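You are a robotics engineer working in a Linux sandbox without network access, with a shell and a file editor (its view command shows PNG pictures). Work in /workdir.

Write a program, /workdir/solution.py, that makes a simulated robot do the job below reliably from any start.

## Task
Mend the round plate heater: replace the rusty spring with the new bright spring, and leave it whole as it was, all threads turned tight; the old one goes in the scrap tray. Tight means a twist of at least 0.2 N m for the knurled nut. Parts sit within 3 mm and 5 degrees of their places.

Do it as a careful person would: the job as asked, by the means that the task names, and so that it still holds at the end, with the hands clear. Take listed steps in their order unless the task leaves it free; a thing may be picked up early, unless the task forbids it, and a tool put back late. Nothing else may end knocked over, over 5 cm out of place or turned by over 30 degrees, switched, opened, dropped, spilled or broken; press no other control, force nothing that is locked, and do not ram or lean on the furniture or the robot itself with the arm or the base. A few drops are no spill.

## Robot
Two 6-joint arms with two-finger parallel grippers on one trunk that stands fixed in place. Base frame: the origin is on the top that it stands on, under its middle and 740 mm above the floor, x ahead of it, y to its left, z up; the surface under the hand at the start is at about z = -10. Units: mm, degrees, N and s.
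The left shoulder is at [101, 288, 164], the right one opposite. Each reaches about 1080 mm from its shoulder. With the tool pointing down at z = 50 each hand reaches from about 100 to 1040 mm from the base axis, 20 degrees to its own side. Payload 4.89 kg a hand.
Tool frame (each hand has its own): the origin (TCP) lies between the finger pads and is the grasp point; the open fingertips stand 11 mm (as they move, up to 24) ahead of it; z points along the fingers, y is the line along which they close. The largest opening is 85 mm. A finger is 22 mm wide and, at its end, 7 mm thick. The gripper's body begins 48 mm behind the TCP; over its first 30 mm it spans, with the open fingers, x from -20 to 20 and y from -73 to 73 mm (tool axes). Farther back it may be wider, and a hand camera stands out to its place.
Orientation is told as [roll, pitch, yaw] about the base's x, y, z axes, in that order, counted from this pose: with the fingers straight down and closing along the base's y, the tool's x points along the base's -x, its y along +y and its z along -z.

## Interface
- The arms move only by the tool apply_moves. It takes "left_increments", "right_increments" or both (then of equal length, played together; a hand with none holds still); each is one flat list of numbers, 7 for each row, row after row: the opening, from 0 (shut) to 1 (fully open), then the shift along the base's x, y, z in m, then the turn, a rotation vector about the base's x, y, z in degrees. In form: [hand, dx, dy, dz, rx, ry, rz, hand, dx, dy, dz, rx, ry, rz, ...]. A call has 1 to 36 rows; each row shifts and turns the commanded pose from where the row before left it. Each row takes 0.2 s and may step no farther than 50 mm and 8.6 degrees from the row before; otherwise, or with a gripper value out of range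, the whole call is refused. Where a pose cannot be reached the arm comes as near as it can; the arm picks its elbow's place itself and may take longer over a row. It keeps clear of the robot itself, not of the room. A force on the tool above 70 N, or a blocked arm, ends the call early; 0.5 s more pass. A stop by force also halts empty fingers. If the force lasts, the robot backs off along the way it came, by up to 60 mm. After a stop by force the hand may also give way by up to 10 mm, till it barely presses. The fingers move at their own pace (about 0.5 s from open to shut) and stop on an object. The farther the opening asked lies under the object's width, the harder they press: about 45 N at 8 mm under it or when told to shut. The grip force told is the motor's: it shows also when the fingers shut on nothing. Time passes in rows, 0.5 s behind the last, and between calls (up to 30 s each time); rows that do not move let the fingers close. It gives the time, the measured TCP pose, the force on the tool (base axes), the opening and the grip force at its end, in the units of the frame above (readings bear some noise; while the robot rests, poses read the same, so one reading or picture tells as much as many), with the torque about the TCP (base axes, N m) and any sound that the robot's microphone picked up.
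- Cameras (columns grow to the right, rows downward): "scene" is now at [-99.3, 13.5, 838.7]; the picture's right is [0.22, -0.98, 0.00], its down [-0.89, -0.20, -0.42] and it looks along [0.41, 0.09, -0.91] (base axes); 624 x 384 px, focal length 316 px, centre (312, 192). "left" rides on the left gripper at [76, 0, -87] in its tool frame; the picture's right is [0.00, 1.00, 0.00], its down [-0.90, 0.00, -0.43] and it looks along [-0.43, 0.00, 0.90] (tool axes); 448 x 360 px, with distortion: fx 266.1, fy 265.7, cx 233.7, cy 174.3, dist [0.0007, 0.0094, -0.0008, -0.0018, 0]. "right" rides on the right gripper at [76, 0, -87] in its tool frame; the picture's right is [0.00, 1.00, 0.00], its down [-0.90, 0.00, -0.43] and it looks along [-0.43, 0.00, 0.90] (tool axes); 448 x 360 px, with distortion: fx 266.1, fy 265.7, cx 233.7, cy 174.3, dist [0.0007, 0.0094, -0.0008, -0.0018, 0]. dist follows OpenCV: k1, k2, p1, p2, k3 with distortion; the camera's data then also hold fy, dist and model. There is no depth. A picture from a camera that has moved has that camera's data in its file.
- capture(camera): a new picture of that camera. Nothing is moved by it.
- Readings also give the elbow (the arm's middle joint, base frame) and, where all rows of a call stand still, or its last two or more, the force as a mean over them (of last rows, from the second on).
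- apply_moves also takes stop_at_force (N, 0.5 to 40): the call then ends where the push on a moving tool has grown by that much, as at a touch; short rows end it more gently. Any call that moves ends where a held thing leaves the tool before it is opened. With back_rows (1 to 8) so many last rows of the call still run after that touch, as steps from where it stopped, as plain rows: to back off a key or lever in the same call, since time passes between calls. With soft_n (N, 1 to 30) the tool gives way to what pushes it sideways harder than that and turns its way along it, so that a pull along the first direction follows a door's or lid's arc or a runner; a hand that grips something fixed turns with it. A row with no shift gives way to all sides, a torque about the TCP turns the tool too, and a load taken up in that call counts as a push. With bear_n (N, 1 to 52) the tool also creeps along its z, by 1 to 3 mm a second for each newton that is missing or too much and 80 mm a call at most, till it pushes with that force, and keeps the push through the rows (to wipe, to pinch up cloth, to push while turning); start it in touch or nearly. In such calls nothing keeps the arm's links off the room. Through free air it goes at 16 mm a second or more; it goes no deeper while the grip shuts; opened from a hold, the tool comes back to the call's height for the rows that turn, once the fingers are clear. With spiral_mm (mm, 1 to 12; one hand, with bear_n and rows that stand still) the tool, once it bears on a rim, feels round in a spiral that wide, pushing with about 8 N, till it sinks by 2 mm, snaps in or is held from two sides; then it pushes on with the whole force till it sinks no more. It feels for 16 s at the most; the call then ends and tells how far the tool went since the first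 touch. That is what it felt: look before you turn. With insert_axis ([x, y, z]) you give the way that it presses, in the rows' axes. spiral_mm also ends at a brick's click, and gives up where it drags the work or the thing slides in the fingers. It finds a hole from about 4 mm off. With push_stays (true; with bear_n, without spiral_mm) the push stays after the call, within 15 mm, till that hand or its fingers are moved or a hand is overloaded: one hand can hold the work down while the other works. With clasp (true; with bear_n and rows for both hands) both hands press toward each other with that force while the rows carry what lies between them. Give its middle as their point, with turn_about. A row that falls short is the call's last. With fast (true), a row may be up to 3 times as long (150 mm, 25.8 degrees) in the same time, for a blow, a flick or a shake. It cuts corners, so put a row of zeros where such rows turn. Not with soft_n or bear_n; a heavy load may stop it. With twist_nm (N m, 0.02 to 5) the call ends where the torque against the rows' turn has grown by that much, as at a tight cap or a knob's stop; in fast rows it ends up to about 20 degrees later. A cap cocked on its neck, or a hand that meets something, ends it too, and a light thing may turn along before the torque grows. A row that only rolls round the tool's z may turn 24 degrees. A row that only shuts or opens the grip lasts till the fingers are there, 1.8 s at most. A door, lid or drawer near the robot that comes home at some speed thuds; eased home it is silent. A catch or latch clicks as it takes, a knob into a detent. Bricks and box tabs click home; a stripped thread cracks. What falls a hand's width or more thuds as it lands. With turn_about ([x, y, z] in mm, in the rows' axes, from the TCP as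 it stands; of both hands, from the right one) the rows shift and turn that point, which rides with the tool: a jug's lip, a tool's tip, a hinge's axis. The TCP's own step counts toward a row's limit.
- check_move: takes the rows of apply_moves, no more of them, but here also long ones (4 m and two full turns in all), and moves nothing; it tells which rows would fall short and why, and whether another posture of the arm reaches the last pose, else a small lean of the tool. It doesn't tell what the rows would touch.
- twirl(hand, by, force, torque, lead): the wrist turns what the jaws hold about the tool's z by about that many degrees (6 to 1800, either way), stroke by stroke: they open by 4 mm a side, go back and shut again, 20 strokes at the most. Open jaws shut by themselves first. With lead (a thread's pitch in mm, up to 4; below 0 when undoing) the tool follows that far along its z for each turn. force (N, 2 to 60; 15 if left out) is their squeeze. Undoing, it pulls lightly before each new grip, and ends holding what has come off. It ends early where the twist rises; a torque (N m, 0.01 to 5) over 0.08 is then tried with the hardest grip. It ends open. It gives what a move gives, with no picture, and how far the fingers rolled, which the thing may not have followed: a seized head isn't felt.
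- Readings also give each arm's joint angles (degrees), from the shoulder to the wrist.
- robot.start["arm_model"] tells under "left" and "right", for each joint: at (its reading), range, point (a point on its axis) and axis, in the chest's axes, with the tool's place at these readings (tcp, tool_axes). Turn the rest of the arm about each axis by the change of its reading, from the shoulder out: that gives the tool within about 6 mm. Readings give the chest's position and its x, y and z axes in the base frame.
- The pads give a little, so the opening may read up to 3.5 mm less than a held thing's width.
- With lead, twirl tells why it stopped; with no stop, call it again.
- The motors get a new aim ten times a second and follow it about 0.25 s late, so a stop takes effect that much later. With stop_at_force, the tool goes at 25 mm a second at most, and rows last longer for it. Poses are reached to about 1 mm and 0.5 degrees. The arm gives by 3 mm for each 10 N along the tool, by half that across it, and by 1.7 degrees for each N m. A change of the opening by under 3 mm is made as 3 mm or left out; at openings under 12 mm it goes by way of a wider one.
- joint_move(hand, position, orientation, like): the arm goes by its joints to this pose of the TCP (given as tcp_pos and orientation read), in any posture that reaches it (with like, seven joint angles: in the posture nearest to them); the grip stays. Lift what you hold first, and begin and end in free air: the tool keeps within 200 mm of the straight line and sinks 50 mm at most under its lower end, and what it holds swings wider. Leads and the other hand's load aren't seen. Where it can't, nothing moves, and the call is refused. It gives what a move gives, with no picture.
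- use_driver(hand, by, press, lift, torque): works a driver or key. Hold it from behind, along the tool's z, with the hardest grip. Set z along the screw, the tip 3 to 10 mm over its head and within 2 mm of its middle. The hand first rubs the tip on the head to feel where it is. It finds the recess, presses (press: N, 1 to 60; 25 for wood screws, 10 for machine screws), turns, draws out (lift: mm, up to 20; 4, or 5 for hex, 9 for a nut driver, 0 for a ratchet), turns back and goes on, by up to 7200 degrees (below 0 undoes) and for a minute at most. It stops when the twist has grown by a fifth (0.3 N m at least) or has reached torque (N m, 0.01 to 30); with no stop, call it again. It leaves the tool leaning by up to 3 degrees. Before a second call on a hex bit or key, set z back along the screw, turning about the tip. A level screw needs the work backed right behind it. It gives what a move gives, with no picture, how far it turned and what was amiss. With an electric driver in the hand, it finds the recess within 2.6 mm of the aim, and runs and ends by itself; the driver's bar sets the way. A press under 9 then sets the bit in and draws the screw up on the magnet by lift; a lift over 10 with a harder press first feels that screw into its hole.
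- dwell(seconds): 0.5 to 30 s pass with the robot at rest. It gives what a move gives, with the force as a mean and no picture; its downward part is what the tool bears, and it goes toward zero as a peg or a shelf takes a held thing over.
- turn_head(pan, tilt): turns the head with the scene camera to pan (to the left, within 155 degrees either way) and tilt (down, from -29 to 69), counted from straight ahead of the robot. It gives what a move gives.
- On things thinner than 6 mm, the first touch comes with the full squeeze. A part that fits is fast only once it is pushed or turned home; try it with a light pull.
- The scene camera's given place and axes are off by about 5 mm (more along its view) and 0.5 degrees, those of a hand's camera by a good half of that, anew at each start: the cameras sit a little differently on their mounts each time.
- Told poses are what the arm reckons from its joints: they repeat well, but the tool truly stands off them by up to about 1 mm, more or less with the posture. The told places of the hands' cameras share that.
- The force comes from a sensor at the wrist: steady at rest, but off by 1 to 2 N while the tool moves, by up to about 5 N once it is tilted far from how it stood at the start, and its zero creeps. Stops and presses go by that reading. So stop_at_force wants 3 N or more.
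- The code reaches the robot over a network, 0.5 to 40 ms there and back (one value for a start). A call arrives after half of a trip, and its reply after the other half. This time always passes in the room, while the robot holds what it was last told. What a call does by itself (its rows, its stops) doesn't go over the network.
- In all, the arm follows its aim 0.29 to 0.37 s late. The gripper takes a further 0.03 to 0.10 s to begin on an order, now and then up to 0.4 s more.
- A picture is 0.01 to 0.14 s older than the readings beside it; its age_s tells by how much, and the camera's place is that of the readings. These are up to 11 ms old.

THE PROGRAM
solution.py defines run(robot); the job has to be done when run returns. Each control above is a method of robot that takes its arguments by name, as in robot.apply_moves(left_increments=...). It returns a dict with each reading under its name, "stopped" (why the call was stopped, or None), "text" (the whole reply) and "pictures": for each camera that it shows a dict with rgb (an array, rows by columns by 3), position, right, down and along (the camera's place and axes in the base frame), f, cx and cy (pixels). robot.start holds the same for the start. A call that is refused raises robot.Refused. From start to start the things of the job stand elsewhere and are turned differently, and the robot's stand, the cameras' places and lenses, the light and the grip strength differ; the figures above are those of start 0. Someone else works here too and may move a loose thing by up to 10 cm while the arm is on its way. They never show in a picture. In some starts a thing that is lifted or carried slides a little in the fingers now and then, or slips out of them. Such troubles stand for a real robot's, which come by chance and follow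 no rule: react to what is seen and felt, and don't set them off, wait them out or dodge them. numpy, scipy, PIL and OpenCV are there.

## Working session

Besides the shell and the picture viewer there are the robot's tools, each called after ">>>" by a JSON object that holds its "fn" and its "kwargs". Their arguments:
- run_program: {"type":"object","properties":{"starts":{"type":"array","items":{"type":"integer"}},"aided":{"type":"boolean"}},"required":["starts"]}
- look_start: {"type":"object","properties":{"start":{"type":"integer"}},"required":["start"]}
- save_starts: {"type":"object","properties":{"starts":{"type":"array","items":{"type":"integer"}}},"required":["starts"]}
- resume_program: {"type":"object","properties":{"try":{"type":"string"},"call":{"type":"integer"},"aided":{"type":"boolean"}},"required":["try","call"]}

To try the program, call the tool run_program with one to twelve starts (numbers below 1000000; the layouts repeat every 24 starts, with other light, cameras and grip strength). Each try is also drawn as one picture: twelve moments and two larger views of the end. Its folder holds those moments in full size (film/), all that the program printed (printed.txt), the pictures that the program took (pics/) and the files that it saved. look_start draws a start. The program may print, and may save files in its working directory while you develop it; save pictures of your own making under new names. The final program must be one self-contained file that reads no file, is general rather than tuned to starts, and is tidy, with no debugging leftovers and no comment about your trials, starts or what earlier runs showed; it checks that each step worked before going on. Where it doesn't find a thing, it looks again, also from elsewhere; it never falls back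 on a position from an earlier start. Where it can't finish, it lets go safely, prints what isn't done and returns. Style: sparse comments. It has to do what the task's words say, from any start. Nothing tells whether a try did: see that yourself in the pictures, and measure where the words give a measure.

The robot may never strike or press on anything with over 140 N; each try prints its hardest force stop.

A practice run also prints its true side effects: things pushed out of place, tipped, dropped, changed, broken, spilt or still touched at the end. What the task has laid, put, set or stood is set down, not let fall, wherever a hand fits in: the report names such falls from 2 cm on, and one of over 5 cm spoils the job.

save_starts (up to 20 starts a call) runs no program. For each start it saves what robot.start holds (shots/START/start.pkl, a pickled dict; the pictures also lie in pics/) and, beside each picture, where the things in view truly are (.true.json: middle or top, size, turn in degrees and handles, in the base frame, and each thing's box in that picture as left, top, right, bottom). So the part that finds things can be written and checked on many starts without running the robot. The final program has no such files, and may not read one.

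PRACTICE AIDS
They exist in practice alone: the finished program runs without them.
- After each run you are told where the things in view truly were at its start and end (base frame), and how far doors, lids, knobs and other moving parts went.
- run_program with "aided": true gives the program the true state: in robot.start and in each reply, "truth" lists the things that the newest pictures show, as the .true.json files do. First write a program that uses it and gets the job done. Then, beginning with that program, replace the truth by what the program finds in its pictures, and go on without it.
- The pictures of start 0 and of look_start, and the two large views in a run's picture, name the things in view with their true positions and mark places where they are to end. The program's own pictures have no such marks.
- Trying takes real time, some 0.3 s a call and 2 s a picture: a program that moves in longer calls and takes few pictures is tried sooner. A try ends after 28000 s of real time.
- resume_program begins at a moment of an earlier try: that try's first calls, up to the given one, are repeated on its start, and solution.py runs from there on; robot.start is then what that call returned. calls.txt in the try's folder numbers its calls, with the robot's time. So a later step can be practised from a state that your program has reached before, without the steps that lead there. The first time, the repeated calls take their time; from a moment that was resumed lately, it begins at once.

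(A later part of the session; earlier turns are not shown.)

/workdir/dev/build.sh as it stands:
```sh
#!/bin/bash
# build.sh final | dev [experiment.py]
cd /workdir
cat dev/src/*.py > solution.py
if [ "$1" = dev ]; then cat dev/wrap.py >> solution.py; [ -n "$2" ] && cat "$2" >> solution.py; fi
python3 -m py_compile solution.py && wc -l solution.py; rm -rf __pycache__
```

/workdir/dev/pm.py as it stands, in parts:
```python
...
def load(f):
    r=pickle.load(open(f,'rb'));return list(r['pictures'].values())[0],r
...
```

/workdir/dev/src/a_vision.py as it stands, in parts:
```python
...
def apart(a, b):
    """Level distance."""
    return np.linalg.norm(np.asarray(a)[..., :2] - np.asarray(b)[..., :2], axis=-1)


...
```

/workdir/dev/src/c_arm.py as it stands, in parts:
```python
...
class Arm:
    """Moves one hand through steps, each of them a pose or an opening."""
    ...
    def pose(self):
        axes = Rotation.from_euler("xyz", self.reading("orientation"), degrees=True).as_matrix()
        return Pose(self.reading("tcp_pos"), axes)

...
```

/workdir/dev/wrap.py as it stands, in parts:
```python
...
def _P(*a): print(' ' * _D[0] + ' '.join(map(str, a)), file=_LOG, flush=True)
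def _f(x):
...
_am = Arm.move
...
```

```bash
cd /workdir && for f in runs/0{13,14,15,17,20,22,23}_start*/log.txt; do grep -B2 -E "^ *! (lift|set_down|check_heater|find|put_on|lower) .*(not in the fingers|shifted)" $f | grep -v '^--' | sed -E "s/^ */${f:5:12} /; s/F \[.*\] T[^ ]* //" | cut -c1-190; done
```

```text
020_start103 > lower (386.8 189.3 28.8|139.9)
020_start103 m#139 t297 (386.8 189.3 36.8|139.9) pace=5 stop=4 -> (386.6 190.1 94.7|139.8) w0.0 row 12 the held thing left the tool
020_start103 ! lower Trouble('the knurled nut is not in the fingers')
020_start103 ! set_down Trouble('the knurled nut is not in the fingers')
020_start103 m#151 t313 0 -> (416.3 274.9 28.7|-48.2) w25.6 
020_start103 m#152 t314 (416.5 275.4 49.8|-48.1) pace=5 stop=10 -> (416.5 275.1 49.6|-48.2) w0.0 row 5 the held thing left the tool
020_start103 ! lift Trouble('the knurled nut is not in the fingers')
020_start103 < lower -0.09 
020_start103 m#236 t420 0 -> (208.0 129.8 41.1|1.9 L0.4) w0.0 
020_start103 ! lift Trouble('the new spring is not in the fingers')
020_start103 ! take Trouble('the new spring is not in the fingers')
020_start103 ! put_on Trouble('the new spring is not in the fingers')
020_start103 . fit [v39]  [(335.3 77.3 128.8|-174.7),0.43]
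020_start103 ! check_grip Trouble('the bracket has shifted in the fingers')
020_start103 ! put_on Trouble('the bracket has shifted in the fingers')
020_start103 . fit [v42]  [(334.6 77.8 127.5|-175.6),0.39]
020_start103 ! check_grip Trouble('the bracket has shifted in the fingers')
020_start103 ! put_on Trouble('the bracket has shifted in the fingers')
020_start103 . fit [v45]  [(335.6 77.4 128.1|-177.1),0.56]
020_start103 ! check_grip Trouble('the bracket has shifted in the fingers')
020_start103 ! put_on Trouble('the bracket has shifted in the fingers')
020_start105 . fit [v38]  [(323.2 53.2 129.6|129.6),0.43]
020_start105 ! check_grip Trouble('the bracket has shifted in the fingers')
020_start105 ! put_on Trouble('the bracket has shifted in the fingers')
020_start107 m#285 t505 (219.9 81.9 52.8|-37.7) pace=5 stop=10 -> (219.7 82.4 53.0|-37.5) w25.6 
020_start107 m#286 t506 (219.9 81.9 154.9|-37.7) pace=25 -> (219.6 82.3 153.2|-37.5) w0.0 row 5 the held thing left the tool
020_start107 ! lift Trouble('the knurled nut is not in the fingers')
020_start107 ! take Trouble('the knurled nut is not in the fingers')
020_start107 ! put_on Trouble('the knurled nut is not in the fingers')
022_start107 m#153 t742 (314.9 -23.8 53.4|-77.8 L25.0) pace=5 stop=10 -> (315.1 -23.2 53.2|-78.0 L25.2) w24.0 
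022_start107 m#154 t744 (314.9 -23.8 154.9|-77.8 L25.0) pace=25 -> (315.3 -23.4 153.3|-78.0 L25.2) w0.0 row 5 the held thing left the tool
022_start107 ! lift Trouble('the knurled nut is not in the fingers')
023_start115 < lower -0.20 
023_start115 m#231 t430 0 -> (377.3 302.0 47.3|-11.6) w0.0 
023_start115 ! lift Trouble('the bracket is not in the fingers')
023_start115 ! take Trouble('the bracket is not in the fingers')
023_start115 ! put_on Trouble('the bracket is not in the fingers')
023_start116 < lower -0.00 
023_start116 m#56 t79 0 -> (97.1 36.7 24.0|174.0 L25.0) w0.0 
023_start116 ! lift Trouble('the new spring is not in the fingers')
023_start118 < lower 0.00 
023_start118 m#315 t556 0 -> (361.6 -59.7 29.3|8.8) w0.0 
023_start118 ! lift Trouble('the knurled nut is not in the fingers')
023_start118 ! take Trouble('the knurled nut is not in the fingers')
023_start118 ! put_on Trouble('the knurled nut is not in the fingers')sed: -e expression #1, char 20: unknown option to 's'
sed: -e expression #1, char 18: unknown option to 's'
sed: -e expression #1, char 20: unknown option to 's'
sed: -e expression #1, char 20: unknown option to 's'
sed: -e expression #1, char 20: unknown option to 's'
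sed: -e expression #1, char 18: unknown option to 's'
sed: -e expression #1, char 18: unknown option to 's'
sed: -e expression #1, char 20: unknown option to 's'
sed: -e expression #1, char 20: unknown option to 's'
sed: -e expression #1, char 18: unknown option to 's'
sed: -e expression #1, char 20: unknown option to 's'
sed: -e expression #1, char 20: unknown option to 's'
sed: -e expression #1, char 20: unknown option to 's'
sed: -e expression #1, char 20: unknown option to 's'
```

```bash
cd /workdir && cat > dev/x3.py <<'E'
# test of the recovery: lets parts fall over the heater
_rng = [None]; _drops = [0]; _am2 = Arm.move
def _dropmove(self, *steps, **k):
    m = _M[0]
    if _rng[0] is None: _rng[0] = np.random.default_rng(int(np.asarray(self.robot.start['pictures']['scene']['rgb']).sum()))
    g = _rng[0]
    if m and m.load and m.arm is self and set(k) <= {'pace', 'stop_at_force'} and self.opening < 1 and _drops[0] < 4:
        rows = list(self.rows(steps, k.get('pace', 45)))
        ok = [i for i, (_, p) in enumerate(rows) if apart(p.pos, m.heater.pose.pos) < 85 and p.pos[2] - m.floor > 108]
        if ok and g.random() < (0.09 if m.load in m.nuts else 0.16):
            i = g.choice(ok); _drops[0] += 1
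            _am(self, *[p for _, p in rows[:i + 1]]); _am(self, self.width + 5); _am(self, 0)
            _P('DROP', m.load.name, _f(self.pose), 'call', _C[0])
            return 'the held thing left the tool'
    return _am2(self, *steps, **k)
Arm.move = _dropmove
E
dev/build.sh dev dev/x3.py; cat dev/sm.py
```

```text
1130 solution.py
# summary of a dev run: troubles, put_on results, snug twists
import sys,re,glob,pickle
for d in sorted(glob.glob('/workdir/runs/%s_start%s'%(sys.argv[1],sys.argv[2] if len(sys.argv)>2 else '*'))):
    L=open(d+'/log.txt').read().split('\n');print('==',d.split('/')[-1])
    tw=None;strokes=0;fmax=0
    for i,l in enumerate(L):
        s=l.strip()
        m=re.search(r'F \[(\S+) (\S+) (\S+)\]',s)
        if m: fmax=max(fmax,sum(float(x)**2 for x in m.groups())**.5)
        if s.startswith('!') and not L[i-1].strip().startswith('!'): print('  line',i+1,s)
        if 'spir=' in s: print('  spiral line',i+1,re.search(r'> put_on (.*)',[x for x in L[:i] if '> put_on' in x][-1])[1])
        if s.startswith('> screw_on'): strokes=0
        if 'twis=' in s: strokes+=1
        if s.startswith('> snug'): tw=[]
        elif s.startswith('< snug'): print('  snug',s[7:],'after',strokes,' '.join(tw[-14:]));tw=None
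        elif tw is not None and m: tw.append(re.search(r'T\S+,\S+,(\S+)',s)[1].replace('0.','.'))
    print('  Fmax %.0f'%fmax)
```

>>> {"fn": "run_program", "kwargs": {"starts": [3000,3001,3002,3003,3004,3006,3007,3008,3010,3013,3021,3023], "aided": true}}

```text
start 3000: the program ran to its end; ended at 797 s after 443 calls; force stops 0; side effects: none; picture: runs/026_start3000/film.png
truly, at the start (base frame, mm): round plate heater middle [357.0, 126.0, 41.0], turned -93.0 degrees; bright spring middle [195.0, 55.0, 18.0], turned -30.0 degrees; spring bracket middle [339.0, 127.0, 81.0], turned -93.0 degrees; knurled nut middle [300.0, 130.0, 76.0], turned -93.0 degrees; knurled nut middle [376.0, 80.0, 76.0], turned -93.0 degrees; knurled nut middle [381.0, 170.0, 76.0], turned -93.0 degrees; scrap tray top [171.0, -29.0, 6.0], turned -176.0 degrees; leaflet middle [618.0, 20.0, 125.0], turned -94.0 degrees; green project board middle [325.0, 13.0, 4.0], turned -92.0 degrees
truly, at the end (base frame, mm): round plate heater middle [356.0, 128.0, 41.0], turned -93.0 degrees; bright spring middle [374.0, 82.0, 46.0], turned -93.0 degrees; bright spring middle [379.0, 172.0, 46.0], turned -93.0 degrees; spring bracket middle [339.0, 129.0, 81.0], turned -93.0 degrees; knurled nut middle [299.0, 131.0, 76.0], turned 114.0 degrees; knurled nut middle [374.0, 82.0, 76.0], turned 97.0 degrees; knurled nut middle [379.0, 172.0, 76.0], turned 61.0 degrees; rusty spring middle [171.0, -27.0, 22.0], turned -90.0 degrees; scrap tray top [171.0, -29.0, 6.0], turned -176.0 degrees
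real 1625 s, 443 calls, 52 pictures, 0 refusals

start 3001: the program ran to its end; ended at 831 s after 1263 calls; force stops 0; side effects: none; picture: runs/026_start3001/film.png
truly, at the start (base frame, mm): round plate heater middle [332.0, 71.0, 47.0], turned -117.0 degrees; bright spring middle [117.0, 67.0, 14.0], turned 18.0 degrees; bright spring middle [371.0, 102.0, 51.0], turned -117.0 degrees; spring bracket middle [316.0, 80.0, 86.0], turned -117.0 degrees; knurled nut middle [281.0, 98.0, 81.0], turned -117.0 degrees; knurled nut middle [330.0, 22.0, 81.0], turned -117.0 degrees; knurled nut middle [371.0, 102.0, 81.0], turned -117.0 degrees; scrap tray top [270.0, -117.0, 11.0], turned -90.0 degrees; leaflet middle [652.0, 15.0, 130.0], turned -90.0 degrees; scrap tray middle [270.0, -117.0, 19.0], turned -90.0 degrees; green project board middle [370.0, 73.0, 9.0], turned -90.0 degrees
truly, at the end (base frame, mm): round plate heater middle [295.0, 58.0, 47.0], turned -100.0 degrees; bright spring middle [117.0, 67.0, 14.0], turned 18.0 degrees; bright spring middle [308.0, 10.0, 51.0], turned -100.0 degrees; spring bracket middle [294.0, 80.0, 71.0], turned -83.0 degrees; knurled nut middle [345.0, 208.0, 15.0], turned 67.0 degrees; knurled nut middle [368.0, -56.0, 15.0], turned -76.0 degrees; knurled nut middle [393.0, 136.0, 15.0], turned 68.0 degrees; rusty spring middle [239.0, 68.0, 51.0], turned -100.0 degrees; scrap tray top [270.0, -117.0, 11.0], turned -90.0 degrees; box of coloured card middle [7.0, -730.0, 37.0], turned 180.0 degrees
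Stopped because the bracket was not found. Not done: take off the bracket; pick out the rusty spring; put the rusty spring in the scrap tray; put on the new spring; put back the bracket; screw nut 1 tight; screw nut 2 tight; screw nut 3 tight.
real 1525 s, 1248 calls, 115 pictures, 748 refusals

start 3002: the program ran to its end; ended at 339 s after 163 calls; force stops 0; side effects: none; picture: runs/026_start3002/film.png
truly, at the start (base frame, mm): round plate heater middle [387.0, 28.0, 44.0], turned -137.0 degrees; bright spring middle [166.0, 36.0, 11.0], turned -133.0 degrees; bright spring middle [435.0, 43.0, 48.0], turned -137.0 degrees; spring bracket middle [375.0, 41.0, 83.0], turned -137.0 degrees; knurled nut middle [348.0, 69.0, 78.0], turned -137.0 degrees; knurled nut middle [369.0, -19.0, 78.0], turned -137.0 degrees; knurled nut middle [435.0, 43.0, 78.0], turned -137.0 degrees; scrap tray top [249.0, -149.0, 8.0], turned -30.0 degrees; leaflet middle [602.0, -155.0, 128.0], turned -104.0 degrees; green project board middle [337.0, -29.0, 7.0], turned -104.0 degrees; scrap tray middle [249.0, -149.0, 17.0], turned -30.0 degrees
truly, at the end (base frame, mm): round plate heater middle [312.0, 0.0, 44.0], turned -70.0 degrees; bright spring middle [166.0, 36.0, 11.0], turned -133.0 degrees; bright spring middle [317.0, 50.0, 48.0], turned -70.0 degrees; spring bracket middle [295.0, -6.0, 83.0], turned -70.0 degrees; knurled nut middle [355.0, 154.0, 12.0], turned 58.0 degrees; knurled nut middle [509.0, -88.0, 10.0], turned -45.0 degrees; knurled nut middle [317.0, 50.0, 78.0], turned -70.0 degrees; scrap tray top [249.0, -149.0, 8.0], turned -30.0 degrees
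Stopped because the heater is out of reach. Not done: take off nut 2; take off nut 3; take off the bracket; pick out the rusty spring; put the rusty spring in the scrap tray; put on the new spring; put back the bracket; screw nut 1 tight; screw nut 2 tight; screw nut 3 tight.
real 627 s, 163 calls, 22 pictures, 0 refusals

start 3003: the program ran to its end; ended at 628 s after 622 calls; force stops 0; side effects: none; picture: runs/026_start3003/film.png
truly, at the start (base frame, mm): round plate heater middle [381.0, 79.0, 43.0], turned -103.0 degrees; bright spring middle [259.0, 85.0, 19.0], turned 151.0 degrees; bright spring middle [411.0, 118.0, 47.0], turned -103.0 degrees; spring bracket middle [363.0, 83.0, 82.0], turned -103.0 degrees; knurled nut middle [325.0, 92.0, 77.0], turned -103.0 degrees; knurled nut middle [391.0, 30.0, 77.0], turned -103.0 degrees; knurled nut middle [411.0, 118.0, 77.0], turned -103.0 degrees; scrap tray top [279.0, -65.0, 7.0], turned 11.0 degrees; leaflet middle [649.0, -3.0, 127.0], turned -95.0 degrees; green project board middle [355.0, 35.0, 6.0], turned -97.0 degrees; scrap tray middle [279.0, -65.0, 16.0], turned 11.0 degrees
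truly, at the end (base frame, mm): round plate heater middle [380.0, 79.0, 43.0], turned -103.0 degrees; bright spring middle [323.0, 93.0, 47.0], turned 152.0 degrees; bright spring middle [390.0, 31.0, 47.0], turned -102.0 degrees; bright spring middle [410.0, 119.0, 47.0], turned -103.0 degrees; spring bracket middle [374.0, 70.0, 64.0], turned -86.0 degrees; knurled nut middle [351.0, 218.0, 11.0], turned 70.0 degrees; knurled nut middle [441.0, -35.0, 11.0], turned 56.0 degrees; knurled nut middle [443.0, 182.0, 11.0], turned 76.0 degrees; rusty spring middle [279.0, -65.0, 23.0], turned -103.0 degrees; scrap tray top [279.0, -65.0, 7.0], turned 11.0 degrees
Stopped because the fingers cannot get round the bracket. Not done: put back the bracket; screw nut 1 tight; screw nut 2 tight; screw nut 3 tight.
real 1134 s, 617 calls, 80 pictures, 210 refusals

start 3004: the program ran to its end; ended at 1062 s after 551 calls; force stops 0; side effects: none; picture: runs/026_start3004/film.png
truly, at the start (base frame, mm): round plate heater middle [318.0, -34.0, 43.0], turned -51.0 degrees; bright spring middle [149.0, 49.0, 19.0], turned -65.0 degrees; spring bracket middle [304.0, -45.0, 82.0], turned -51.0 degrees; knurled nut middle [274.0, -69.0, 77.0], turned -51.0 degrees; knurled nut middle [363.0, -56.0, 77.0], turned -51.0 degrees; knurled nut middle [306.0, 15.0, 77.0], turned -51.0 degrees; scrap tray top [122.0, -108.0, 7.0], turned 113.0 degrees; leaflet middle [578.0, -21.0, 127.0], turned -79.0 degrees; green project board middle [280.0, -35.0, 6.0], turned -80.0 degrees
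truly, at the end (base frame, mm): round plate heater middle [155.0, -38.0, 43.0], turned 68.0 degrees; bright spring middle [153.0, 11.0, 47.0], turned 68.0 degrees; bright spring middle [119.0, -72.0, 47.0], turned 68.0 degrees; spring bracket middle [172.0, -45.0, 82.0], turned 68.0 degrees; knurled nut middle [208.0, -60.0, 77.0], turned 93.0 degrees; knurled nut middle [153.0, 12.0, 77.0], turned -88.0 degrees; knurled nut middle [119.0, -72.0, 77.0], turned -102.0 degrees; rusty spring middle [83.0, -132.0, 20.0], turned 68.0 degrees; scrap tray top [85.0, -131.0, 4.0], turned 138.0 degrees; box of coloured card middle [82.0, -890.0, 33.0], turned -170.0 degrees
real 2012 s, 551 calls, 66 pictures, 0 refusals

start 3006: the program ran to its end; ended at 1026 s after 580 calls; force stops 0; side effects: none; picture: runs/026_start3006/film.png
truly, at the start (base frame, mm): round plate heater middle [257.0, 46.0, 40.0], turned -113.0 degrees; spring bracket middle [240.0, 53.0, 79.0], turned -113.0 degrees; knurled nut middle [204.0, 68.0, 74.0], turned -113.0 degrees; knurled nut middle [258.0, -4.0, 74.0], turned -113.0 degrees; knurled nut middle [294.0, 79.0, 74.0], turned -113.0 degrees; scrap tray top [138.0, -157.0, 4.0], turned -98.0 degrees; leaflet middle [560.0, -3.0, 124.0], turned -100.0 degrees
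truly, at the end (base frame, mm): round plate heater middle [350.0, 3.0, 40.0], turned -58.0 degrees; bright spring middle [390.0, -25.0, 44.0], turned -59.0 degrees; bright spring middle [344.0, 51.0, 44.0], turned -58.0 degrees; spring bracket middle [336.0, -7.0, 79.0], turned -58.0 degrees; knurled nut middle [302.0, -27.0, 74.0], turned 56.0 degrees; knurled nut middle [392.0, -24.0, 74.0], turned 12.0 degrees; knurled nut middle [344.0, 52.0, 74.0], turned -82.0 degrees; rusty spring middle [137.0, -158.0, 20.0], turned -58.0 degrees; scrap tray top [138.0, -157.0, 4.0], turned -98.0 degrees
real 2202 s, 580 calls, 68 pictures, 2 refusals

start 3007: the program ran to its end; ended at 626 s after 698 calls; force stops 0; side effects: none; picture: runs/026_start3007/film.png
truly, at the start (base frame, mm): round plate heater middle [378.0, 75.0, 48.0], turned -88.0 degrees; bright spring middle [258.0, 128.0, 25.0], turned 72.0 degrees; bright spring middle [401.0, 31.0, 53.0], turned -88.0 degrees; bright spring middle [398.0, 121.0, 53.0], turned -88.0 degrees; spring bracket middle [360.0, 74.0, 88.0], turned -88.0 degrees; knurled nut middle [321.0, 73.0, 83.0], turned -88.0 degrees; knurled nut middle [401.0, 31.0, 83.0], turned -88.0 degrees; knurled nut middle [398.0, 121.0, 83.0], turned -88.0 degrees; scrap tray top [251.0, -128.0, 13.0], turned -93.0 degrees; leaflet middle [646.0, 37.0, 132.0], turned -92.0 degrees; scrap tray middle [251.0, -128.0, 21.0], turned -93.0 degrees; green project board middle [360.0, 57.0, 11.0], turned -93.0 degrees
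truly, at the end (base frame, mm): round plate heater middle [377.0, 75.0, 48.0], turned -88.0 degrees; bright spring middle [320.0, 73.0, 53.0], turned 73.0 degrees; bright spring middle [400.0, 31.0, 53.0], turned -88.0 degrees; bright spring middle [397.0, 121.0, 53.0], turned -88.0 degrees; spring bracket middle [353.0, 230.0, 40.0], turned 150.0 degrees; knurled nut middle [260.0, 26.0, 17.0], turned 103.0 degrees; knurled nut middle [450.0, -31.0, 17.0], turned 65.0 degrees; knurled nut middle [436.0, 186.0, 17.0], turned 86.0 degrees; rusty spring middle [251.0, -128.0, 29.0], turned -88.0 degrees; scrap tray top [251.0, -128.0, 13.0], turned -93.0 degrees; box of coloured card middle [-35.0, -722.0, 39.0], turned 177.0 degrees
Stopped because the bracket was not found. Not done: put back the bracket; screw nut 1 tight; screw nut 2 tight; screw nut 3 tight.
real 1162 s, 698 calls, 69 pictures, 327 refusals

start 3008: the program ran to its end; ended at 925 s after 506 calls; force stops 0; side effects: none; picture: runs/026_start3008/film.png
truly, at the start (base frame, mm): round plate heater middle [293.0, 84.0, 40.0], turned -101.0 degrees; bright spring middle [244.0, -13.0, 16.0], turned -5.0 degrees; spring bracket middle [275.0, 87.0, 79.0], turned -101.0 degrees; knurled nut middle [237.0, 95.0, 74.0], turned -101.0 degrees; knurled nut middle [305.0, 35.0, 74.0], turned -101.0 degrees; knurled nut middle [322.0, 124.0, 74.0], turned -101.0 degrees; scrap tray top [179.0, -131.0, 4.0], turned -104.0 degrees; leaflet middle [633.0, -18.0, 124.0], turned -99.0 degrees; green project board middle [321.0, 31.0, 3.0], turned -104.0 degrees
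truly, at the end (base frame, mm): round plate heater middle [312.0, 75.0, 40.0], turned -78.0 degrees; bright spring middle [340.0, 35.0, 44.0], turned -79.0 degrees; bright spring middle [323.0, 123.0, 44.0], turned -78.0 degrees; spring bracket middle [295.0, 72.0, 79.0], turned -78.0 degrees; knurled nut middle [256.0, 63.0, 74.0], turned 61.0 degrees; knurled nut middle [342.0, 36.0, 74.0], turned 123.0 degrees; knurled nut middle [323.0, 124.0, 74.0], turned 102.0 degrees; rusty spring middle [178.0, -131.0, 20.0], turned -78.0 degrees; scrap tray top [179.0, -131.0, 4.0], turned -104.0 degrees
real 1936 s, 506 calls, 57 pictures, 0 refusals

start 3010: the program ran to its end; ended at 758 s after 414 calls; force stops 0; side effects: none; picture: runs/026_start3010/film.png
truly, at the start (base frame, mm): round plate heater middle [289.0, 42.0, 48.0], turned -72.0 degrees; bright spring middle [170.0, 154.0, 24.0], turned 35.0 degrees; spring bracket middle [272.0, 36.0, 87.0], turned -72.0 degrees; knurled nut middle [235.0, 24.0, 82.0], turned -72.0 degrees; knurled nut middle [323.0, 5.0, 82.0], turned -72.0 degrees; knurled nut middle [295.0, 91.0, 82.0], turned -72.0 degrees; scrap tray top [162.0, -122.0, 12.0], turned -101.0 degrees; leaflet middle [586.0, 10.0, 132.0], turned -99.0 degrees
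truly, at the end (base frame, mm): round plate heater middle [288.0, 42.0, 48.0], turned -73.0 degrees; bright spring middle [322.0, 5.0, 52.0], turned -73.0 degrees; bright spring middle [295.0, 91.0, 52.0], turned -72.0 degrees; spring bracket middle [270.0, 35.0, 87.0], turned -73.0 degrees; knurled nut middle [234.0, 25.0, 82.0], turned 131.0 degrees; knurled nut middle [322.0, 5.0, 82.0], turned 99.0 degrees; knurled nut middle [295.0, 91.0, 82.0], turned 111.0 degrees; rusty spring middle [161.0, -122.0, 28.0], turned -72.0 degrees; scrap tray top [162.0, -122.0, 12.0], turned -101.0 degrees
real 1590 s, 414 calls, 49 pictures, 0 refusals

start 3013: the program ran to its end; ended at 500 s after 286 calls; force stops 0; side effects: none; picture: runs/026_start3013/film.png
truly, at the start (base frame, mm): round plate heater middle [301.0, 41.0, 39.0], turned -106.0 degrees; bright spring middle [117.0, 87.0, 15.0], turned -128.0 degrees; spring bracket middle [284.0, 46.0, 78.0], turned -106.0 degrees; knurled nut middle [247.0, 57.0, 73.0], turned -106.0 degrees; knurled nut middle [309.0, -8.0, 73.0], turned -106.0 degrees; knurled nut middle [334.0, 78.0, 73.0], turned -106.0 degrees; scrap tray top [132.0, -59.0, 3.0], turned 88.0 degrees; leaflet middle [565.0, -34.0, 123.0], turned -94.0 degrees
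truly, at the end (base frame, mm): round plate heater middle [301.0, 41.0, 39.0], turned -106.0 degrees; bright spring middle [247.0, 57.0, 43.0], turned -126.0 degrees; bright spring middle [309.0, -8.0, 43.0], turned -106.0 degrees; bright spring middle [333.0, 77.0, 43.0], turned -141.0 degrees; spring bracket middle [286.0, 149.0, 29.0], turned -94.0 degrees; knurled nut middle [177.0, 60.0, 7.0], turned 89.0 degrees; knurled nut middle [330.0, -79.0, 7.0], turned 54.0 degrees; knurled nut middle [378.0, 134.0, 7.0], turned 69.0 degrees; rusty spring middle [131.0, -59.0, 19.0], turned -106.0 degrees; scrap tray top [132.0, -59.0, 3.0], turned 88.0 degrees
Stopped because the fingers cannot get round the bracket. Not done: put back the bracket; screw nut 1 tight; screw nut 2 tight; screw nut 3 tight.
real 925 s, 286 calls, 40 pictures, 0 refusals

start 3021: the program ran to its end; ended at 860 s after 568 calls; force stops 0; side effects: none; picture: runs/026_start3021/film.png
truly, at the start (base frame, mm): round plate heater middle [376.0, 175.0, 41.0], turned -123.0 degrees; bright spring middle [216.0, 250.0, 17.0], turned 171.0 degrees; bright spring middle [369.0, 126.0, 45.0], turned -123.0 degrees; bright spring middle [419.0, 201.0, 45.0], turned -123.0 degrees; spring bracket middle [361.0, 185.0, 80.0], turned -123.0 degrees; knurled nut middle [329.0, 206.0, 75.0], turned -123.0 degrees; knurled nut middle [369.0, 126.0, 75.0], turned -123.0 degrees; knurled nut middle [419.0, 201.0, 75.0], turned -123.0 degrees; scrap tray top [139.0, 117.0, 4.0], turned 115.0 degrees; leaflet middle [593.0, 43.0, 125.0], turned -98.0 degrees; green project board middle [318.0, 124.0, 3.0], turned -99.0 degrees; scrap tray middle [138.0, 118.0, 13.0],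 turned 115.0 degrees
truly, at the end (base frame, mm): round plate heater middle [375.0, 175.0, 41.0], turned -124.0 degrees; bright spring middle [366.0, 125.0, 45.0], turned -124.0 degrees; bright spring middle [416.0, 201.0, 45.0], turned -105.0 degrees; spring bracket middle [360.0, 184.0, 80.0], turned -124.0 degrees; knurled nut middle [327.0, 207.0, 75.0], turned 37.0 degrees; knurled nut middle [367.0, 126.0, 75.0], turned 57.0 degrees; knurled nut middle [417.0, 201.0, 75.0], turned 35.0 degrees; rusty spring middle [132.0, 118.0, 19.0], turned -120.0 degrees; scrap tray top [138.0, 117.0, 4.0], turned 115.0 degrees
real 1770 s, 568 calls, 60 pictures, 52 refusals

start 3023: the program ran to its end; ended at 1035 s after 548 calls; force stops 0; side effects: none; picture: runs/026_start3023/film.png
truly, at the start (base frame, mm): round plate heater middle [364.0, 42.0, 43.0], turned -103.0 degrees; bright spring middle [202.0, 67.0, 19.0], turned 4.0 degrees; bright spring middle [395.0, 81.0, 47.0], turned -103.0 degrees; spring bracket middle [346.0, 46.0, 82.0], turned -103.0 degrees; knurled nut middle [308.0, 55.0, 77.0], turned -103.0 degrees; knurled nut middle [374.0, -6.0, 77.0], turned -103.0 degrees; knurled nut middle [395.0, 81.0, 77.0], turned -103.0 degrees; scrap tray top [165.0, -85.0, 7.0], turned 122.0 degrees; leaflet middle [626.0, -8.0, 126.0], turned -96.0 degrees; green project board middle [325.0, -2.0, 5.0], turned -97.0 degrees
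truly, at the end (base frame, mm): round plate heater middle [365.0, 110.0, 43.0], turned -83.0 degrees; bright spring middle [391.0, 67.0, 47.0], turned -83.0 degrees; bright spring middle [381.0, 157.0, 47.0], turned -83.0 degrees; spring bracket middle [346.0, 108.0, 82.0], turned -83.0 degrees; knurled nut middle [309.0, 103.0, 77.0], turned -134.0 degrees; knurled nut middle [391.0, 67.0, 77.0], turned 86.0 degrees; knurled nut middle [381.0, 157.0, 77.0], turned 60.0 degrees; rusty spring middle [164.0, -85.0, 23.0], turned -83.0 degrees; scrap tray top [165.0, -85.0, 7.0], turned 122.0 degrees
real 2089 s, 548 calls, 63 pictures, 0 refusals
```

```bash
cd /workdir && for d in runs/026_start*; do echo "== $d"; grep -nE "DROP|^ *! " $d/log.txt | sed -E 's/: +/ /' | awk '{k=$0; sub(/^[0-9]+ ! [a-z_]+ /,"",k); n=$1+0; if (k!=p || n>pn+1) print; p=k; pn=n}' | cut -c1-120; done
```

```text
== runs/026_start3000
257 DROP rusty spring (298.4 130.4 127.6|-2.8) call 173
258 ! lift Trouble('the rusty spring is not in the fingers')
259:! scrap Trouble('the rusty spring is not in the fingers')
333 DROP new spring (298.2 99.0 151.2|-2.7) call 225
334 ! check_heater Trouble('the new spring is not in the fingers')
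335:! put_on Trouble('the new spring is not in the fingers')
414 DROP bracket (353.4 127.2 114.0|-3.0) call 273
415 ! lower Trouble('the bracket is not in the fingers')
416:! put_on Trouble('the bracket is not in the fingers')
== runs/026_start3001
144 DROP knurled nut (329.4 23.0 143.1|127.4) call 107
145 ! lift Trouble('the knurled nut is not in the fingers')
146:! take_off Trouble('the knurled nut is not in the fingers')
167 ! unscrew Trouble('the arm was stopped in row 13 (left hand): the held thing left the tool; the commanded pose is no
169:! take_off Trouble('the arm was stopped in row 13 (left hand) the held thing left the tool; the commanded pose is no
294 DROP bracket (315.2 88.6 156.0|-10.4) call 205
295 ! set_down Trouble('the bracket is not in the fingers')
297:! take_off Trouble('the bracket is not in the fingers')
326 ! find Trouble('the bracket was not found')
327:! take_off Trouble('the bracket was not found')
354 ! find Trouble('the bracket was not found')
355:! take_off Trouble('the bracket was not found')
384 ! find Trouble('the bracket was not found')
385:! take_off Trouble('the bracket was not found')
418 ! find Trouble('the bracket was not found')
419:! take_off Trouble('the bracket was not found')
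== runs/026_start3002
144 DROP knurled nut (369.0 -18.0 153.5|126.4) call 107
145 ! lift Trouble('the knurled nut is not in the fingers')
146:! take_off Trouble('the knurled nut is not in the fingers')
165 ! unscrew Trouble('the arm was stopped in row 14 (left hand): the held thing left the tool; the commanded pose is no
167:! take_off Trouble('the arm was stopped in row 14 (left hand) the held thing left the tool; the commanded pose is no
211 DROP knurled nut (346.4 -35.4 153.1|123.4) call 155
212 ! lift Trouble('the knurled nut is not in the fingers')
213:! take_off Trouble('the knurled nut is not in the fingers')
223 ! find Trouble('the knurled nut was not found')
224:! take_off Trouble('the knurled nut was not found')
229 ! check_heater Trouble('the heater is out of reach')
231:! take_off Trouble('the heater is out of reach')
== runs/026_start3003
365 DROP bracket (388.7 77.1 152.7|-13.0) call 240
366:! put_on Trouble('the bracket is not in the fingers')
388 DROP bracket (386.6 75.9 152.8|-5.5) call 258
389 ! lift Trouble('the bracket is not in the fingers')
391:! put_on Trouble('the bracket is not in the fingers')
432 ! lift Trouble('the fingers cannot get round the bracket')
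434:! put_on Trouble('the fingers cannot get round the bracket')
475 ! find Trouble('the bracket was not found')
477:! put_on Trouble('the bracket was not found')
509 ! lift Trouble('the fingers cannot get round the bracket')
511:! put_on Trouble('the fingers cannot get round the bracket')
== runs/026_start3004
101 DROP knurled nut (273.9 -69.1 152.9|115.3) call 78
102 ! set_down Trouble('the knurled nut is not in the fingers')
104:! take_off Trouble('the knurled nut is not in the fingers')
129 ! unscrew Trouble('the arm was stopped in row 12 (left hand): the held thing left the tool; the commanded pose is no
131:! take_off Trouble('the arm was stopped in row 12 (left hand) the held thing left the tool; the commanded pose is no
159 ! unscrew Trouble('the arm was stopped in row 12 (left hand): the held thing left the tool; the commanded pose is no
161:! take_off Trouble('the arm was stopped in row 12 (left hand) the held thing left the tool; the commanded pose is no
189 ! unscrew Trouble('the arm was stopped in row 11 (left hand): the held thing left the tool; the commanded pose is no
191:! take_off Trouble('the arm was stopped in row 11 (left hand) the held thing left the tool; the commanded pose is no
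363 DROP bracket (195.9 -29.5 153.1|157.3) call 252
364 ! set_down Trouble('the bracket is not in the fingers')
366:! take_off Trouble('the bracket is not in the fingers')
422 DROP rusty spring (207.1 -60.0 153.0|157.4) call 288
423 ! lift Trouble('the rusty spring is not in the fingers')
424:! scrap Trouble('the rusty spring is not in the fingers')
442 DROP rusty spring (206.6 -59.0 153.2|107.4) call 302
443 ! lift Trouble('the rusty spring is not in the fingers')
444:! scrap Trouble('the rusty spring is not in the fingers')
== runs/026_start3006
191 DROP knurled nut (293.8 79.1 136.9|130.2) call 138
192 ! lift Trouble('the knurled nut is not in the fingers')
193:! take_off Trouble('the knurled nut is not in the fingers')
216 ! unscrew Trouble('the arm was stopped in row 10 (left hand): the held thing left the tool; the commanded pose is no
218:! take_off Trouble('the arm was stopped in row 10 (left hand) the held thing left the tool; the commanded pose is no
246 ! unscrew Trouble('the arm was stopped in row 15 (left hand): the held thing left the tool; the commanded pose is no
248:! take_off Trouble('the arm was stopped in row 15 (left hand) the held thing left the tool; the commanded pose is no
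278 ! unscrew Trouble('the arm was stopped in row 13 (left hand): the held thing left the tool; the commanded pose is no
280:! take_off Trouble('the arm was stopped in row 13 (left hand) the held thing left the tool; the commanded pose is no
446 DROP new spring (271.6 0.7 150.0|31.9) call 303
447 ! check_heater Trouble('the new spring is not in the fingers')
448:! put_on Trouble('the new spring is not in the fingers')
460 ! lift Trouble('the fingers cannot get round the new spring')
462:! put_on Trouble('the fingers cannot get round the new spring')
522 DROP new spring (301.6 -27.9 145.0|31.8) call 353
523 ! lower Trouble('the new spring is not in the fingers')
524:! put_on Trouble('the new spring is not in the fingers')
567 DROP bracket (346.7 -0.5 127.9|32.0) call 378
568 ! lower Trouble('the bracket is not in the fingers')
569:! put_on Trouble('the bracket is not in the fingers')
== runs/026_start3007
359 DROP bracket (379.6 149.9 158.4|2.5) call 241
360 ! check_heater Trouble('the bracket is not in the fingers')
361:! put_on Trouble('the bracket is not in the fingers')
390 ! lift Trouble('the fingers cannot get round the bracket')
392:! put_on Trouble('the fingers cannot get round the bracket')
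410 ! lift Trouble('the fingers cannot get round the bracket')
412:! put_on Trouble('the fingers cannot get round the bracket')
430 ! lift Trouble('the fingers cannot get round the bracket')
432:! put_on Trouble('the fingers cannot get round the bracket')
472 ! find Trouble('the bracket was not found')
474:! put_on Trouble('the bracket was not found')
== runs/026_start3008
195 DROP knurled nut (322.1 123.7 150.1|138.3) call 140
196 ! set_down Trouble('the knurled nut is not in the fingers')
198:! take_off Trouble('the knurled nut is not in the fingers')
364 DROP new spring (269.9 17.1 150.0|13.2) call 251
365 ! check_heater Trouble('the new spring is not in the fingers')
366:! put_on Trouble('the new spring is not in the fingers')
== runs/026_start3010
322 DROP new spring (234.4 24.3 144.3|18.0) call 217
323 ! lower Trouble('the new spring is not in the fingers')
324:! put_on Trouble('the new spring is not in the fingers')
== runs/026_start3013
358 DROP bracket (313.1 125.9 148.4|-15.8) call 238
359 ! check_heater Trouble('the bracket is not in the fingers')
360:! put_on Trouble('the bracket is not in the fingers')
378 ! lift Trouble('the fingers cannot get round the bracket')
380:! put_on Trouble('the fingers cannot get round the bracket')
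399 ! lift Trouble('the bracket is not in the fingers')
401:! put_on Trouble('the bracket is not in the fingers')
419 ! lift Trouble('the fingers cannot get round the bracket')
421:! put_on Trouble('the fingers cannot get round the bracket')
440 ! lift Trouble('the fingers cannot get round the bracket')
442:! put_on Trouble('the fingers cannot get round the bracket')
== runs/026_start3021
221 DROP bracket (371.3 177.4 112.6|-33.0 L0.5) call 156
222 ! lift Trouble('the bracket is not in the fingers')
223:! take_off Trouble('the bracket is not in the fingers')
242 DROP bracket (371.2 177.5 150.9|-33.0 L0.4) call 170
243 ! lift Trouble('the bracket is not in the fingers')
244:! take_off Trouble('the bracket is not in the fingers')
262 DROP bracket (371.3 177.6 150.8|-33.0 L0.4) call 183
263 ! lift Trouble('the bracket is not in the fingers')
264:! take_off Trouble('the bracket is not in the fingers')
282 DROP bracket (371.3 177.8 150.5|-33.1) call 196
283 ! lift Trouble('the bracket is not in the fingers')
284:! take_off Trouble('the bracket is not in the fingers')
370:! scrap Trouble('the rusty spring is not in the scrap tray')
== runs/026_start3023
97 DROP knurled nut (307.8 55.3 139.9|128.7) call 76
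98 ! lift Trouble('the knurled nut is not in the fingers')
99:! take_off Trouble('the knurled nut is not in the fingers')
130 ! unscrew Trouble('the arm was stopped in row 14 (left hand): the held thing left the tool; the commanded pose is no
132:! take_off Trouble('the arm was stopped in row 14 (left hand) the held thing left the tool; the commanded pose is no
168 ! unscrew Trouble('the arm was stopped in row 15 (left hand): the held thing left the tool; the commanded pose is no
170:! take_off Trouble('the arm was stopped in row 15 (left hand) the held thing left the tool; the commanded pose is no
437 DROP new spring (342.1 105.7 153.5|7.2) call 301
438:! put_on Trouble('the new spring is not in the fingers')
462 DROP new spring (371.5 109.7 152.8|-1.3 L0.4) call 319
463 ! check_heater Trouble('the new spring is not in the fingers')
464:! put_on Trouble('the new spring is not in the fingers')
497 DROP new spring (310.4 101.6 138.0|6.9) call 341
498 ! lower Trouble('the new spring is not in the fingers')
499:! put_on Trouble('the new spring is not in the fingers')
```

```bash
cd /workdir && n=$(grep -n DROP runs/026_start3002/log.txt | head -1 | cut -d: -f1); sed -n "$((n-5)),\$p" runs/026_start3002/log.txt | grep -v '^ *\. ' | cut -c1-185 | head -90
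```

```text
   m#101 t209 16 (368.9 -18.3 102.8|126.5) -> (368.9 -18.6 102.7|126.5) F [0.7 0.5 -0.2] T-0.09,0.09,-0.01 w25.1 
   m#102 t211 (368.9 -18.3 106.8|126.5) pace=1 stop=5 -> (368.6 -18.5 106.6|126.4) F [0.6 0.1 -0.9] T-0.04,0.09,0.00 w25.1 
  < unscrew  
  m#103 t212 0 -> (368.6 -18.4 106.6|126.4) F [0.5 0.1 -0.8] T-0.04,0.07,0.01 w25.1 
  m#104 t213 (368.9 -18.3 127.8|126.5) pace=5 stop=10 -> (369.4 -18.3 128.2|126.4) F [1.0 -0.4 -1.2] T0.05,0.12,-0.01 w25.1 
  DROP knurled nut (369.0 -18.0 153.5|126.4) call 107
 ! lift Trouble('the knurled nut is not in the fingers')
! take_off Trouble('the knurled nut is not in the fingers')
m#108 t217 (368.9 -18.3 153.5|126.5) pace=25 -> (369.0 -18.0 153.5|126.4) F [0.2 0.6 0.0] T-0.10,0.03,-0.02 w0.0 
> take_off knurled nut
 > sits knurled nut
  > check_heater
   m#110 t221 (389.7 17.7 153.5|-66.7) 85 -> (389.3 17.5 153.5|-66.7) F [0.5 1.1 0.0] T-0.16,0.06,0.00 w85.1 
  < check_heater v17 
 < sits True (368.6 -18.6 77.5|133.1) true [369.0, -18.0, 84.0] 50.0/0
 > lift knurled nut
  m#113 t224 (368.6 -18.6 153.5|-96.9) 42 -> (369.0 -19.3 153.6|-96.7) F [1.5 -0.3 -0.3] T0.04,0.22,0.00 w42.2 
  > lower (368.6 -18.6 96.5|-96.9)
   m#114 t227 (368.6 -18.6 104.5|-96.9) pace=5 stop=4 -> (368.7 -18.7 104.6|-96.8) F [-0.1 0.5 0.1] T-0.08,-0.01,0.01 w42.2 
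   m#115 t229 (368.6 -18.6 96.5|-96.9) pace=2 stop=4 -> (368.7 -18.6 97.1|-96.8) F [1.0 0.1 0.6] T-0.03,0.13,0.02 w42.2 
  < lower 0.60 
  > unscrew
   m#116 t231 (368.6 -18.6 96.5|-96.9) (368.6 -18.6 96.5|152.5) -> (368.7 -18.7 96.7|152.2) F [0.6 -0.1 -0.1] T0.01,0.08,0.01 w33.8 
   m#117 t234 16 (368.6 -18.6 97.4|126.5) -> (369.4 -17.7 98.1|65.2) F [1.2 0.3 -0.4] T-0.04,0.16,0.01 w16.0 row 14 the held thing left the tool
  ! unscrew Trouble('the arm was stopped in row 14 (left hand): the held thing left the tool; the commanded pose is now the measured one')
 ! lift Trouble('the arm was stopped in row 14 (left hand): the held thing left the tool; the commanded pose is now the measured one')
! take_off Trouble('the arm was stopped in row 14 (left hand): the held thing left the tool; the commanded pose is now the measured one')
m#118 t236 (368.6 -18.6 153.5|65.2) pace=25 -> (369.5 -17.2 153.9|65.3) F [0.7 0.0 -0.3] T0.00,0.10,0.00 w16.0 
> take_off knurled nut
 > sits knurled nut
  > check_heater
   m#120 t240 (394.0 20.2 153.5|-46.9) 85 -> (395.1 20.2 154.0|-46.9) F [0.5 -0.2 0.2] T0.00,0.06,0.01 w84.7 
   > find heater
    m#123 t244 (383.7 31.2 153.5|-146.9) 85 -> (383.7 31.2 153.9|-146.8) F [1.1 -0.1 -0.6] T0.00,0.13,-0.01 w84.7 
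    m#126 t245 (291.0 -12.7 153.5|-146.9) 85 -> (290.8 -13.0 153.5|-146.7) F [0.7 0.5 -0.1] T-0.08,0.11,0.00 w84.7 
   < find  (307.0 -1.7 3.5|-160.7) true [312.0, 0.0, 44.0] -70.0/0
   m#129 t250 (321.1 3.3 153.5|19.3) 85 -> (321.1 2.7 153.9|19.4 L0.4) F [0.4 0.3 -0.4] T-0.08,0.04,0.00 w84.7 
  < check_heater v21 
 < sits True (346.7 -35.5 77.5|-160.8) true [347.0, -35.0, 84.0] 98.0/0
 > lift knurled nut
  m#132 t255 (346.7 -35.5 153.5|-80.8) 42 -> (346.5 -35.8 153.8|-81.0) F [0.3 0.6 -0.4] T-0.11,0.04,-0.02 w42.2 
  > lower (346.7 -35.5 96.5|-80.8)
   m#133 t258 (346.7 -35.5 104.5|-80.8) pace=5 stop=4 -> (346.5 -35.9 104.7|-81.0) F [0.8 0.0 -0.4] T-0.03,0.10,0.02 w42.2 
   m#134 t259 (346.7 -35.5 96.5|-80.8) pace=2 stop=4 -> (346.3 -36.2 97.5|-81.0) F [1.0 0.4 0.1] T-0.08,0.15,0.00 w42.2 
  < lower 1.00 
  > unscrew
   m#135 t262 (346.7 -35.5 97.5|-80.8) (346.7 -35.5 97.5|149.5) -> (346.3 -36.3 97.2|149.5) F [0.6 0.2 -0.4] T-0.03,0.07,0.02 w33.8 
   m#136 t266 16 (346.7 -35.5 98.4|123.5) -> (346.4 -35.9 97.6|123.7) F [0.7 0.3 -0.1] T-0.07,0.03,0.01 w25.5 
   m#137 t270 (346.7 -35.5 98.4|123.5) (346.7 -35.5 98.4|149.5) -> (346.3 -36.2 97.9|149.4) F [0.4 0.3 -0.3] T-0.04,0.05,-0.01 w34.6 
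   m#138 t274 16 (346.7 -35.5 99.3|123.5) -> (346.7 -35.8 98.4|123.6) F [0.7 0.4 0.3] T-0.05,0.09,0.01 w24.3 
   m#139 t278 (346.7 -35.5 99.3|123.5) (346.7 -35.5 99.3|149.5) -> (346.7 -36.0 98.2|149.4) F [0.6 -0.2 -0.3] T0.02,0.06,0.00 w33.8 
   m#141 t287 16 (346.7 -35.5 100.2|123.5) -> (346.7 -35.5 100.5|123.5) F [0.8 0.5 -0.8] T-0.10,0.11,0.00 w25.5 
   m#142 t291 (346.7 -35.5 100.2|123.5) (346.7 -35.5 100.2|149.5) -> (346.5 -35.8 100.4|149.3) F [0.7 0.1 -0.3] T-0.03,0.07,-0.01 w34.6 
   m#143 t295 16 (346.7 -35.5 101.1|123.5) -> (346.4 -35.7 101.5|123.5) F [0.4 0.0 -0.2] T0.00,0.06,0.00 w25.1 
   m#144 t299 (346.7 -35.5 101.1|123.5) (346.7 -35.5 101.1|149.5) -> (346.3 -35.9 101.3|149.5) F [1.3 0.3 -0.5] T-0.05,0.19,0.02 w33.8 
   m#145 t303 16 (346.7 -35.5 102.0|123.5) -> (346.6 -35.6 101.9|123.6) F [-0.1 0.2 0.0] T-0.05,-0.02,0.01 w25.1 
   m#146 t307 (346.7 -35.5 102.0|123.5) (346.7 -35.5 102.0|149.5) -> (346.2 -35.8 102.9|149.2) F [0.7 0.1 -0.5] T-0.03,0.09,0.00 w33.4 
   m#147 t311 16 (346.7 -35.5 102.9|123.5) -> (346.5 -35.5 103.0|123.5) F [0.3 0.2 0.4] T-0.07,0.06,0.02 w25.8 
   m#148 t315 (346.7 -35.5 102.9|123.5) (346.7 -35.5 102.9|149.5) -> (346.3 -35.7 102.5|149.5) F [1.0 0.3 -0.2] T-0.06,0.14,0.01 w35.0 
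   m#149 t319 16 (346.7 -35.5 103.8|123.5) -> (346.6 -35.4 102.9|123.5) F [0.2 0.7 -0.1] T-0.07,0.05,0.01 w23.9 
   m#150 t320 (346.7 -35.5 107.8|123.5) pace=1 stop=5 -> (346.8 -35.5 107.6|123.4) F [0.7 0.5 -0.6] T-0.09,0.10,0.01 w23.9 
  < unscrew  
  m#151 t321 0 -> (346.7 -35.5 107.4|123.4) F [0.6 0.4 -0.4] T-0.06,0.08,0.00 w23.9 
  m#152 t323 (346.7 -35.5 128.8|123.5) pace=5 stop=10 -> (346.6 -35.4 128.8|123.4) F [0.5 0.1 -1.0] T-0.03,0.08,0.00 w23.9 
  DROP knurled nut (346.4 -35.4 153.1|123.4) call 155
 ! lift Trouble('the knurled nut is not in the fingers')
! take_off Trouble('the knurled nut is not in the fingers')
m#156 t326 (346.7 -35.5 153.5|123.5) pace=25 -> (346.4 -35.4 153.1|123.4) F [0.7 0.4 -0.4] T-0.07,0.10,-0.01 w0.0 
> take_off knurled nut
 > sits knurled nut
  > check_heater
   m#158 t330 (322.3 -1.7 153.5|-0.8) 85 -> (321.9 -1.9 153.4|-0.9) F [0.9 0.2 0.0] T-0.05,0.12,0.00 w84.7 
  < check_heater v22 
 < sits False (346.4 -36.5 133.1|43.5) true [317.0, 50.0, 78.0] -70.0/0
 > find knurled nut
 ! find Trouble('the knurled nut was not found')
! take_off Trouble('the knurled nut was not found')
m#160 t334 (322.3 -1.7 153.5|-0.8) pace=25 -> (321.9 -1.9 153.5|-0.9) F [1.1 0.1 0.0] T-0.02,0.14,0.00 w84.7 
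> take_off knurled nut
 > sits knurled nut
  > check_heater
  ! check_heater Trouble('the heater is out of reach')
 ! sits Trouble('the heater is out of reach')
! take_off Trouble('the heater is out of reach')
m#161 t335 (322.3 -1.7 153.5|-0.8) pace=25 -> (321.9 -1.9 153.5|-0.9) F [0.9 0.2 0.2] T-0.04,0.12,0.01 w84.7 
m#162 t337 (322.3 -1.7 390.0|-0.8) -> (321.3 -1.4 390.3|-0.9) F [0.9 0.7 -0.1] T-0.11,0.11,-0.02 w85.1 
m#163 t340 (400.0 480.0 390.0|0.0) -> (400.4 480.3 389.8|0.0 L0.4) F [0.8 0.2 0.0] T-0.05,0.10,0.01 w85.1 
```

```bash
cd /workdir && sed -n '100,215p' runs/026_start3004/log.txt | grep -E 'sits|< find|m#.* 16 |DROP|stop=5' | cut -c1-175; echo; sed -n '195,240p' runs/026_start3008/log.txt | grep -E 'sits|< find|m#.* 16 |DROP|stop=5' | cut -c1-175; sed -n '108,122p' runs/026_start3002/calls.txt | cut -c1-150; cat dev/mkres.py
```

```text
   DROP knurled nut (273.9 -69.1 152.9|115.3) call 78
 > sits knurled nut
 < sits True (273.6 -69.0 77.1|-141.2) true [274.0, -69.0, 83.0] 146.0/0
   m#88 t153 16 (273.6 -69.0 97.0|115.1) -> (273.9 -68.6 96.4|115.3) F [2.1 0.9 0.5] T-0.09,-0.09,0.00 w25.2 
   m#90 t160 16 (273.6 -69.0 97.9|115.1) -> (274.7 -68.8 97.4|115.5) F [2.2 -0.2 0.4] T0.04,-0.11,-0.02 w25.2 
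   m#92 t168 16 (274.7 -69.0 98.8|115.1) -> (275.4 -68.8 98.5|114.6) F [1.7 -0.1 0.4] T-0.20,0.01,-0.36 w25.2 
   m#94 t176 16 (274.7 -69.0 99.7|115.1) -> (276.9 -68.3 99.9|25.8) F [0.4 0.5 1.2] T-0.01,-0.09,-0.02 w16.9 row 12 the held thing left the tool
 > sits knurled nut
   < find  (220.7 -25.5 3.1|-54.3) true [218.0, -21.0, 43.0] 36.0/0
 < sits True (251.2 -67.9 77.1|-54.2) true [251.0, -67.0, 83.0] -133.0/0
   m#113 t205 16 (251.2 -67.9 97.0|113.1) -> (252.7 -66.9 97.2|36.7) F [1.6 1.2 1.1] T-0.05,0.12,0.00 w16.4 row 12 the held thing left the tool
 > sits knurled nut
   < find  (190.8 -37.2 3.1|-43.4) true [187.0, -33.0, 43.0] 46.0/0
 < sits True (228.6 -72.9 77.1|-43.5) true [228.0, -73.0, 83.0] -120.0/0
   m#132 t238 16 (228.6 -72.9 97.0|110.7) -> (230.7 -73.6 97.6|-2.9 L0.4) F [0.6 0.0 -0.1] T-0.02,-0.08,-0.02 w16.4 row 11 the held thing left the tool
 > sits knurled nut
   < find  (159.5 -39.7 3.1|-22.5) true [155.0, -38.0, 43.0] 67.0/0
 < sits True (207.8 -60.0 77.1|-22.9) true [208.0, -60.0, 83.0] -105.0/0

   DROP knurled nut (322.1 123.7 150.1|138.3) call 140
 > sits knurled nut
 < sits True (322.0 124.2 74.0|168.7) true [322.0, 124.0, 80.0] 72.0/0
   m#150 t325 16 (322.0 124.2 93.9|138.2) -> (321.7 124.2 93.6|138.4) F [0.6 0.8 0.9] T-0.09,0.10,-0.03 w24.1 
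   m#152 t333 16 (322.0 124.2 94.8|138.2) -> (322.1 124.0 94.5|138.5) F [0.3 -0.4 0.7] T-0.05,0.02,-0.04 w24.1 
   m#154 t341 16 (322.0 124.2 95.7|138.2) -> (322.2 123.7 95.4|138.4) F [-1.3 -0.4 1.0] T-0.07,0.04,-0.05 w24.1 
   m#156 t349 16 (322.0 124.2 96.6|138.2) -> (321.8 123.9 96.2|138.3) F [-2.5 0.2 1.4] T-0.04,0.01,-0.03 w24.1 
   m#158 t357 16 (322.0 124.2 97.5|138.2) -> (321.7 123.8 97.0|138.8) F [-1.8 -3.2 0.7] T-0.09,0.01,0.01 w24.1 
   m#160 t365 16 (322.0 124.2 98.4|138.2) -> (321.0 124.2 97.7|138.4) F [-2.5 -0.2 0.9] T-0.05,-0.02,-0.04 w24.4 
   m#162 t373 16 (322.0 124.2 99.3|138.2) -> (321.4 124.5 99.2|138.4 L0.4) F [-2.2 0.4 0.7] T-0.09,0.04,-0.01 w25.5 
   m#163 t375 (322.0 124.2 103.3|138.2) pace=1 stop=5 -> (321.7 124.7 102.9|138.3) F [0.3 0.6 -0.2] T-0.07,0.05,-0.01 w25.5 
108 217.2 s apply_moves
109 217.3 s check_move
110 221.3 s apply_moves
111 221.3 s capture
112 221.4 s check_move
113 224.4 s apply_moves
114 227.0 s apply_moves
115 228.6 s apply_moves
116 230.8 s apply_moves
117 234.3 s apply_moves
118 235.6 s apply_moves
119 235.6 s check_move
120 240.0 s apply_moves
121 240.0 s capture
122 240.1 s check_move
# mkres.py vNNN.pkl -> prints code that restores a Mender from that snapshot
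import sys,pickle
r=pickle.load(open(sys.argv[1],'rb'))
P=lambda x:'None' if not x else 'Pose(%s, np.array(%s))'%(x[0].tolist(),x[1].tolist())
print('def _restore(robot):\n    m = Mender(robot); _M[0] = m')
print('    m.mount, m.board, m.heater.pose, m.tray.pose = %s'%', '.join(P(r[k]) for k in('mount','board','heater','tray')))
print('    m.bias = %s'%(P(r['bias']) if r.get('bias') else 'Pose([0, 0, 0])'))
print('    for a, b in zip(m.parts, [%s]): a.pose = b'%', '.join(map(P,r['parts'])))
print('    m.green[:] = True\n    return m')
```

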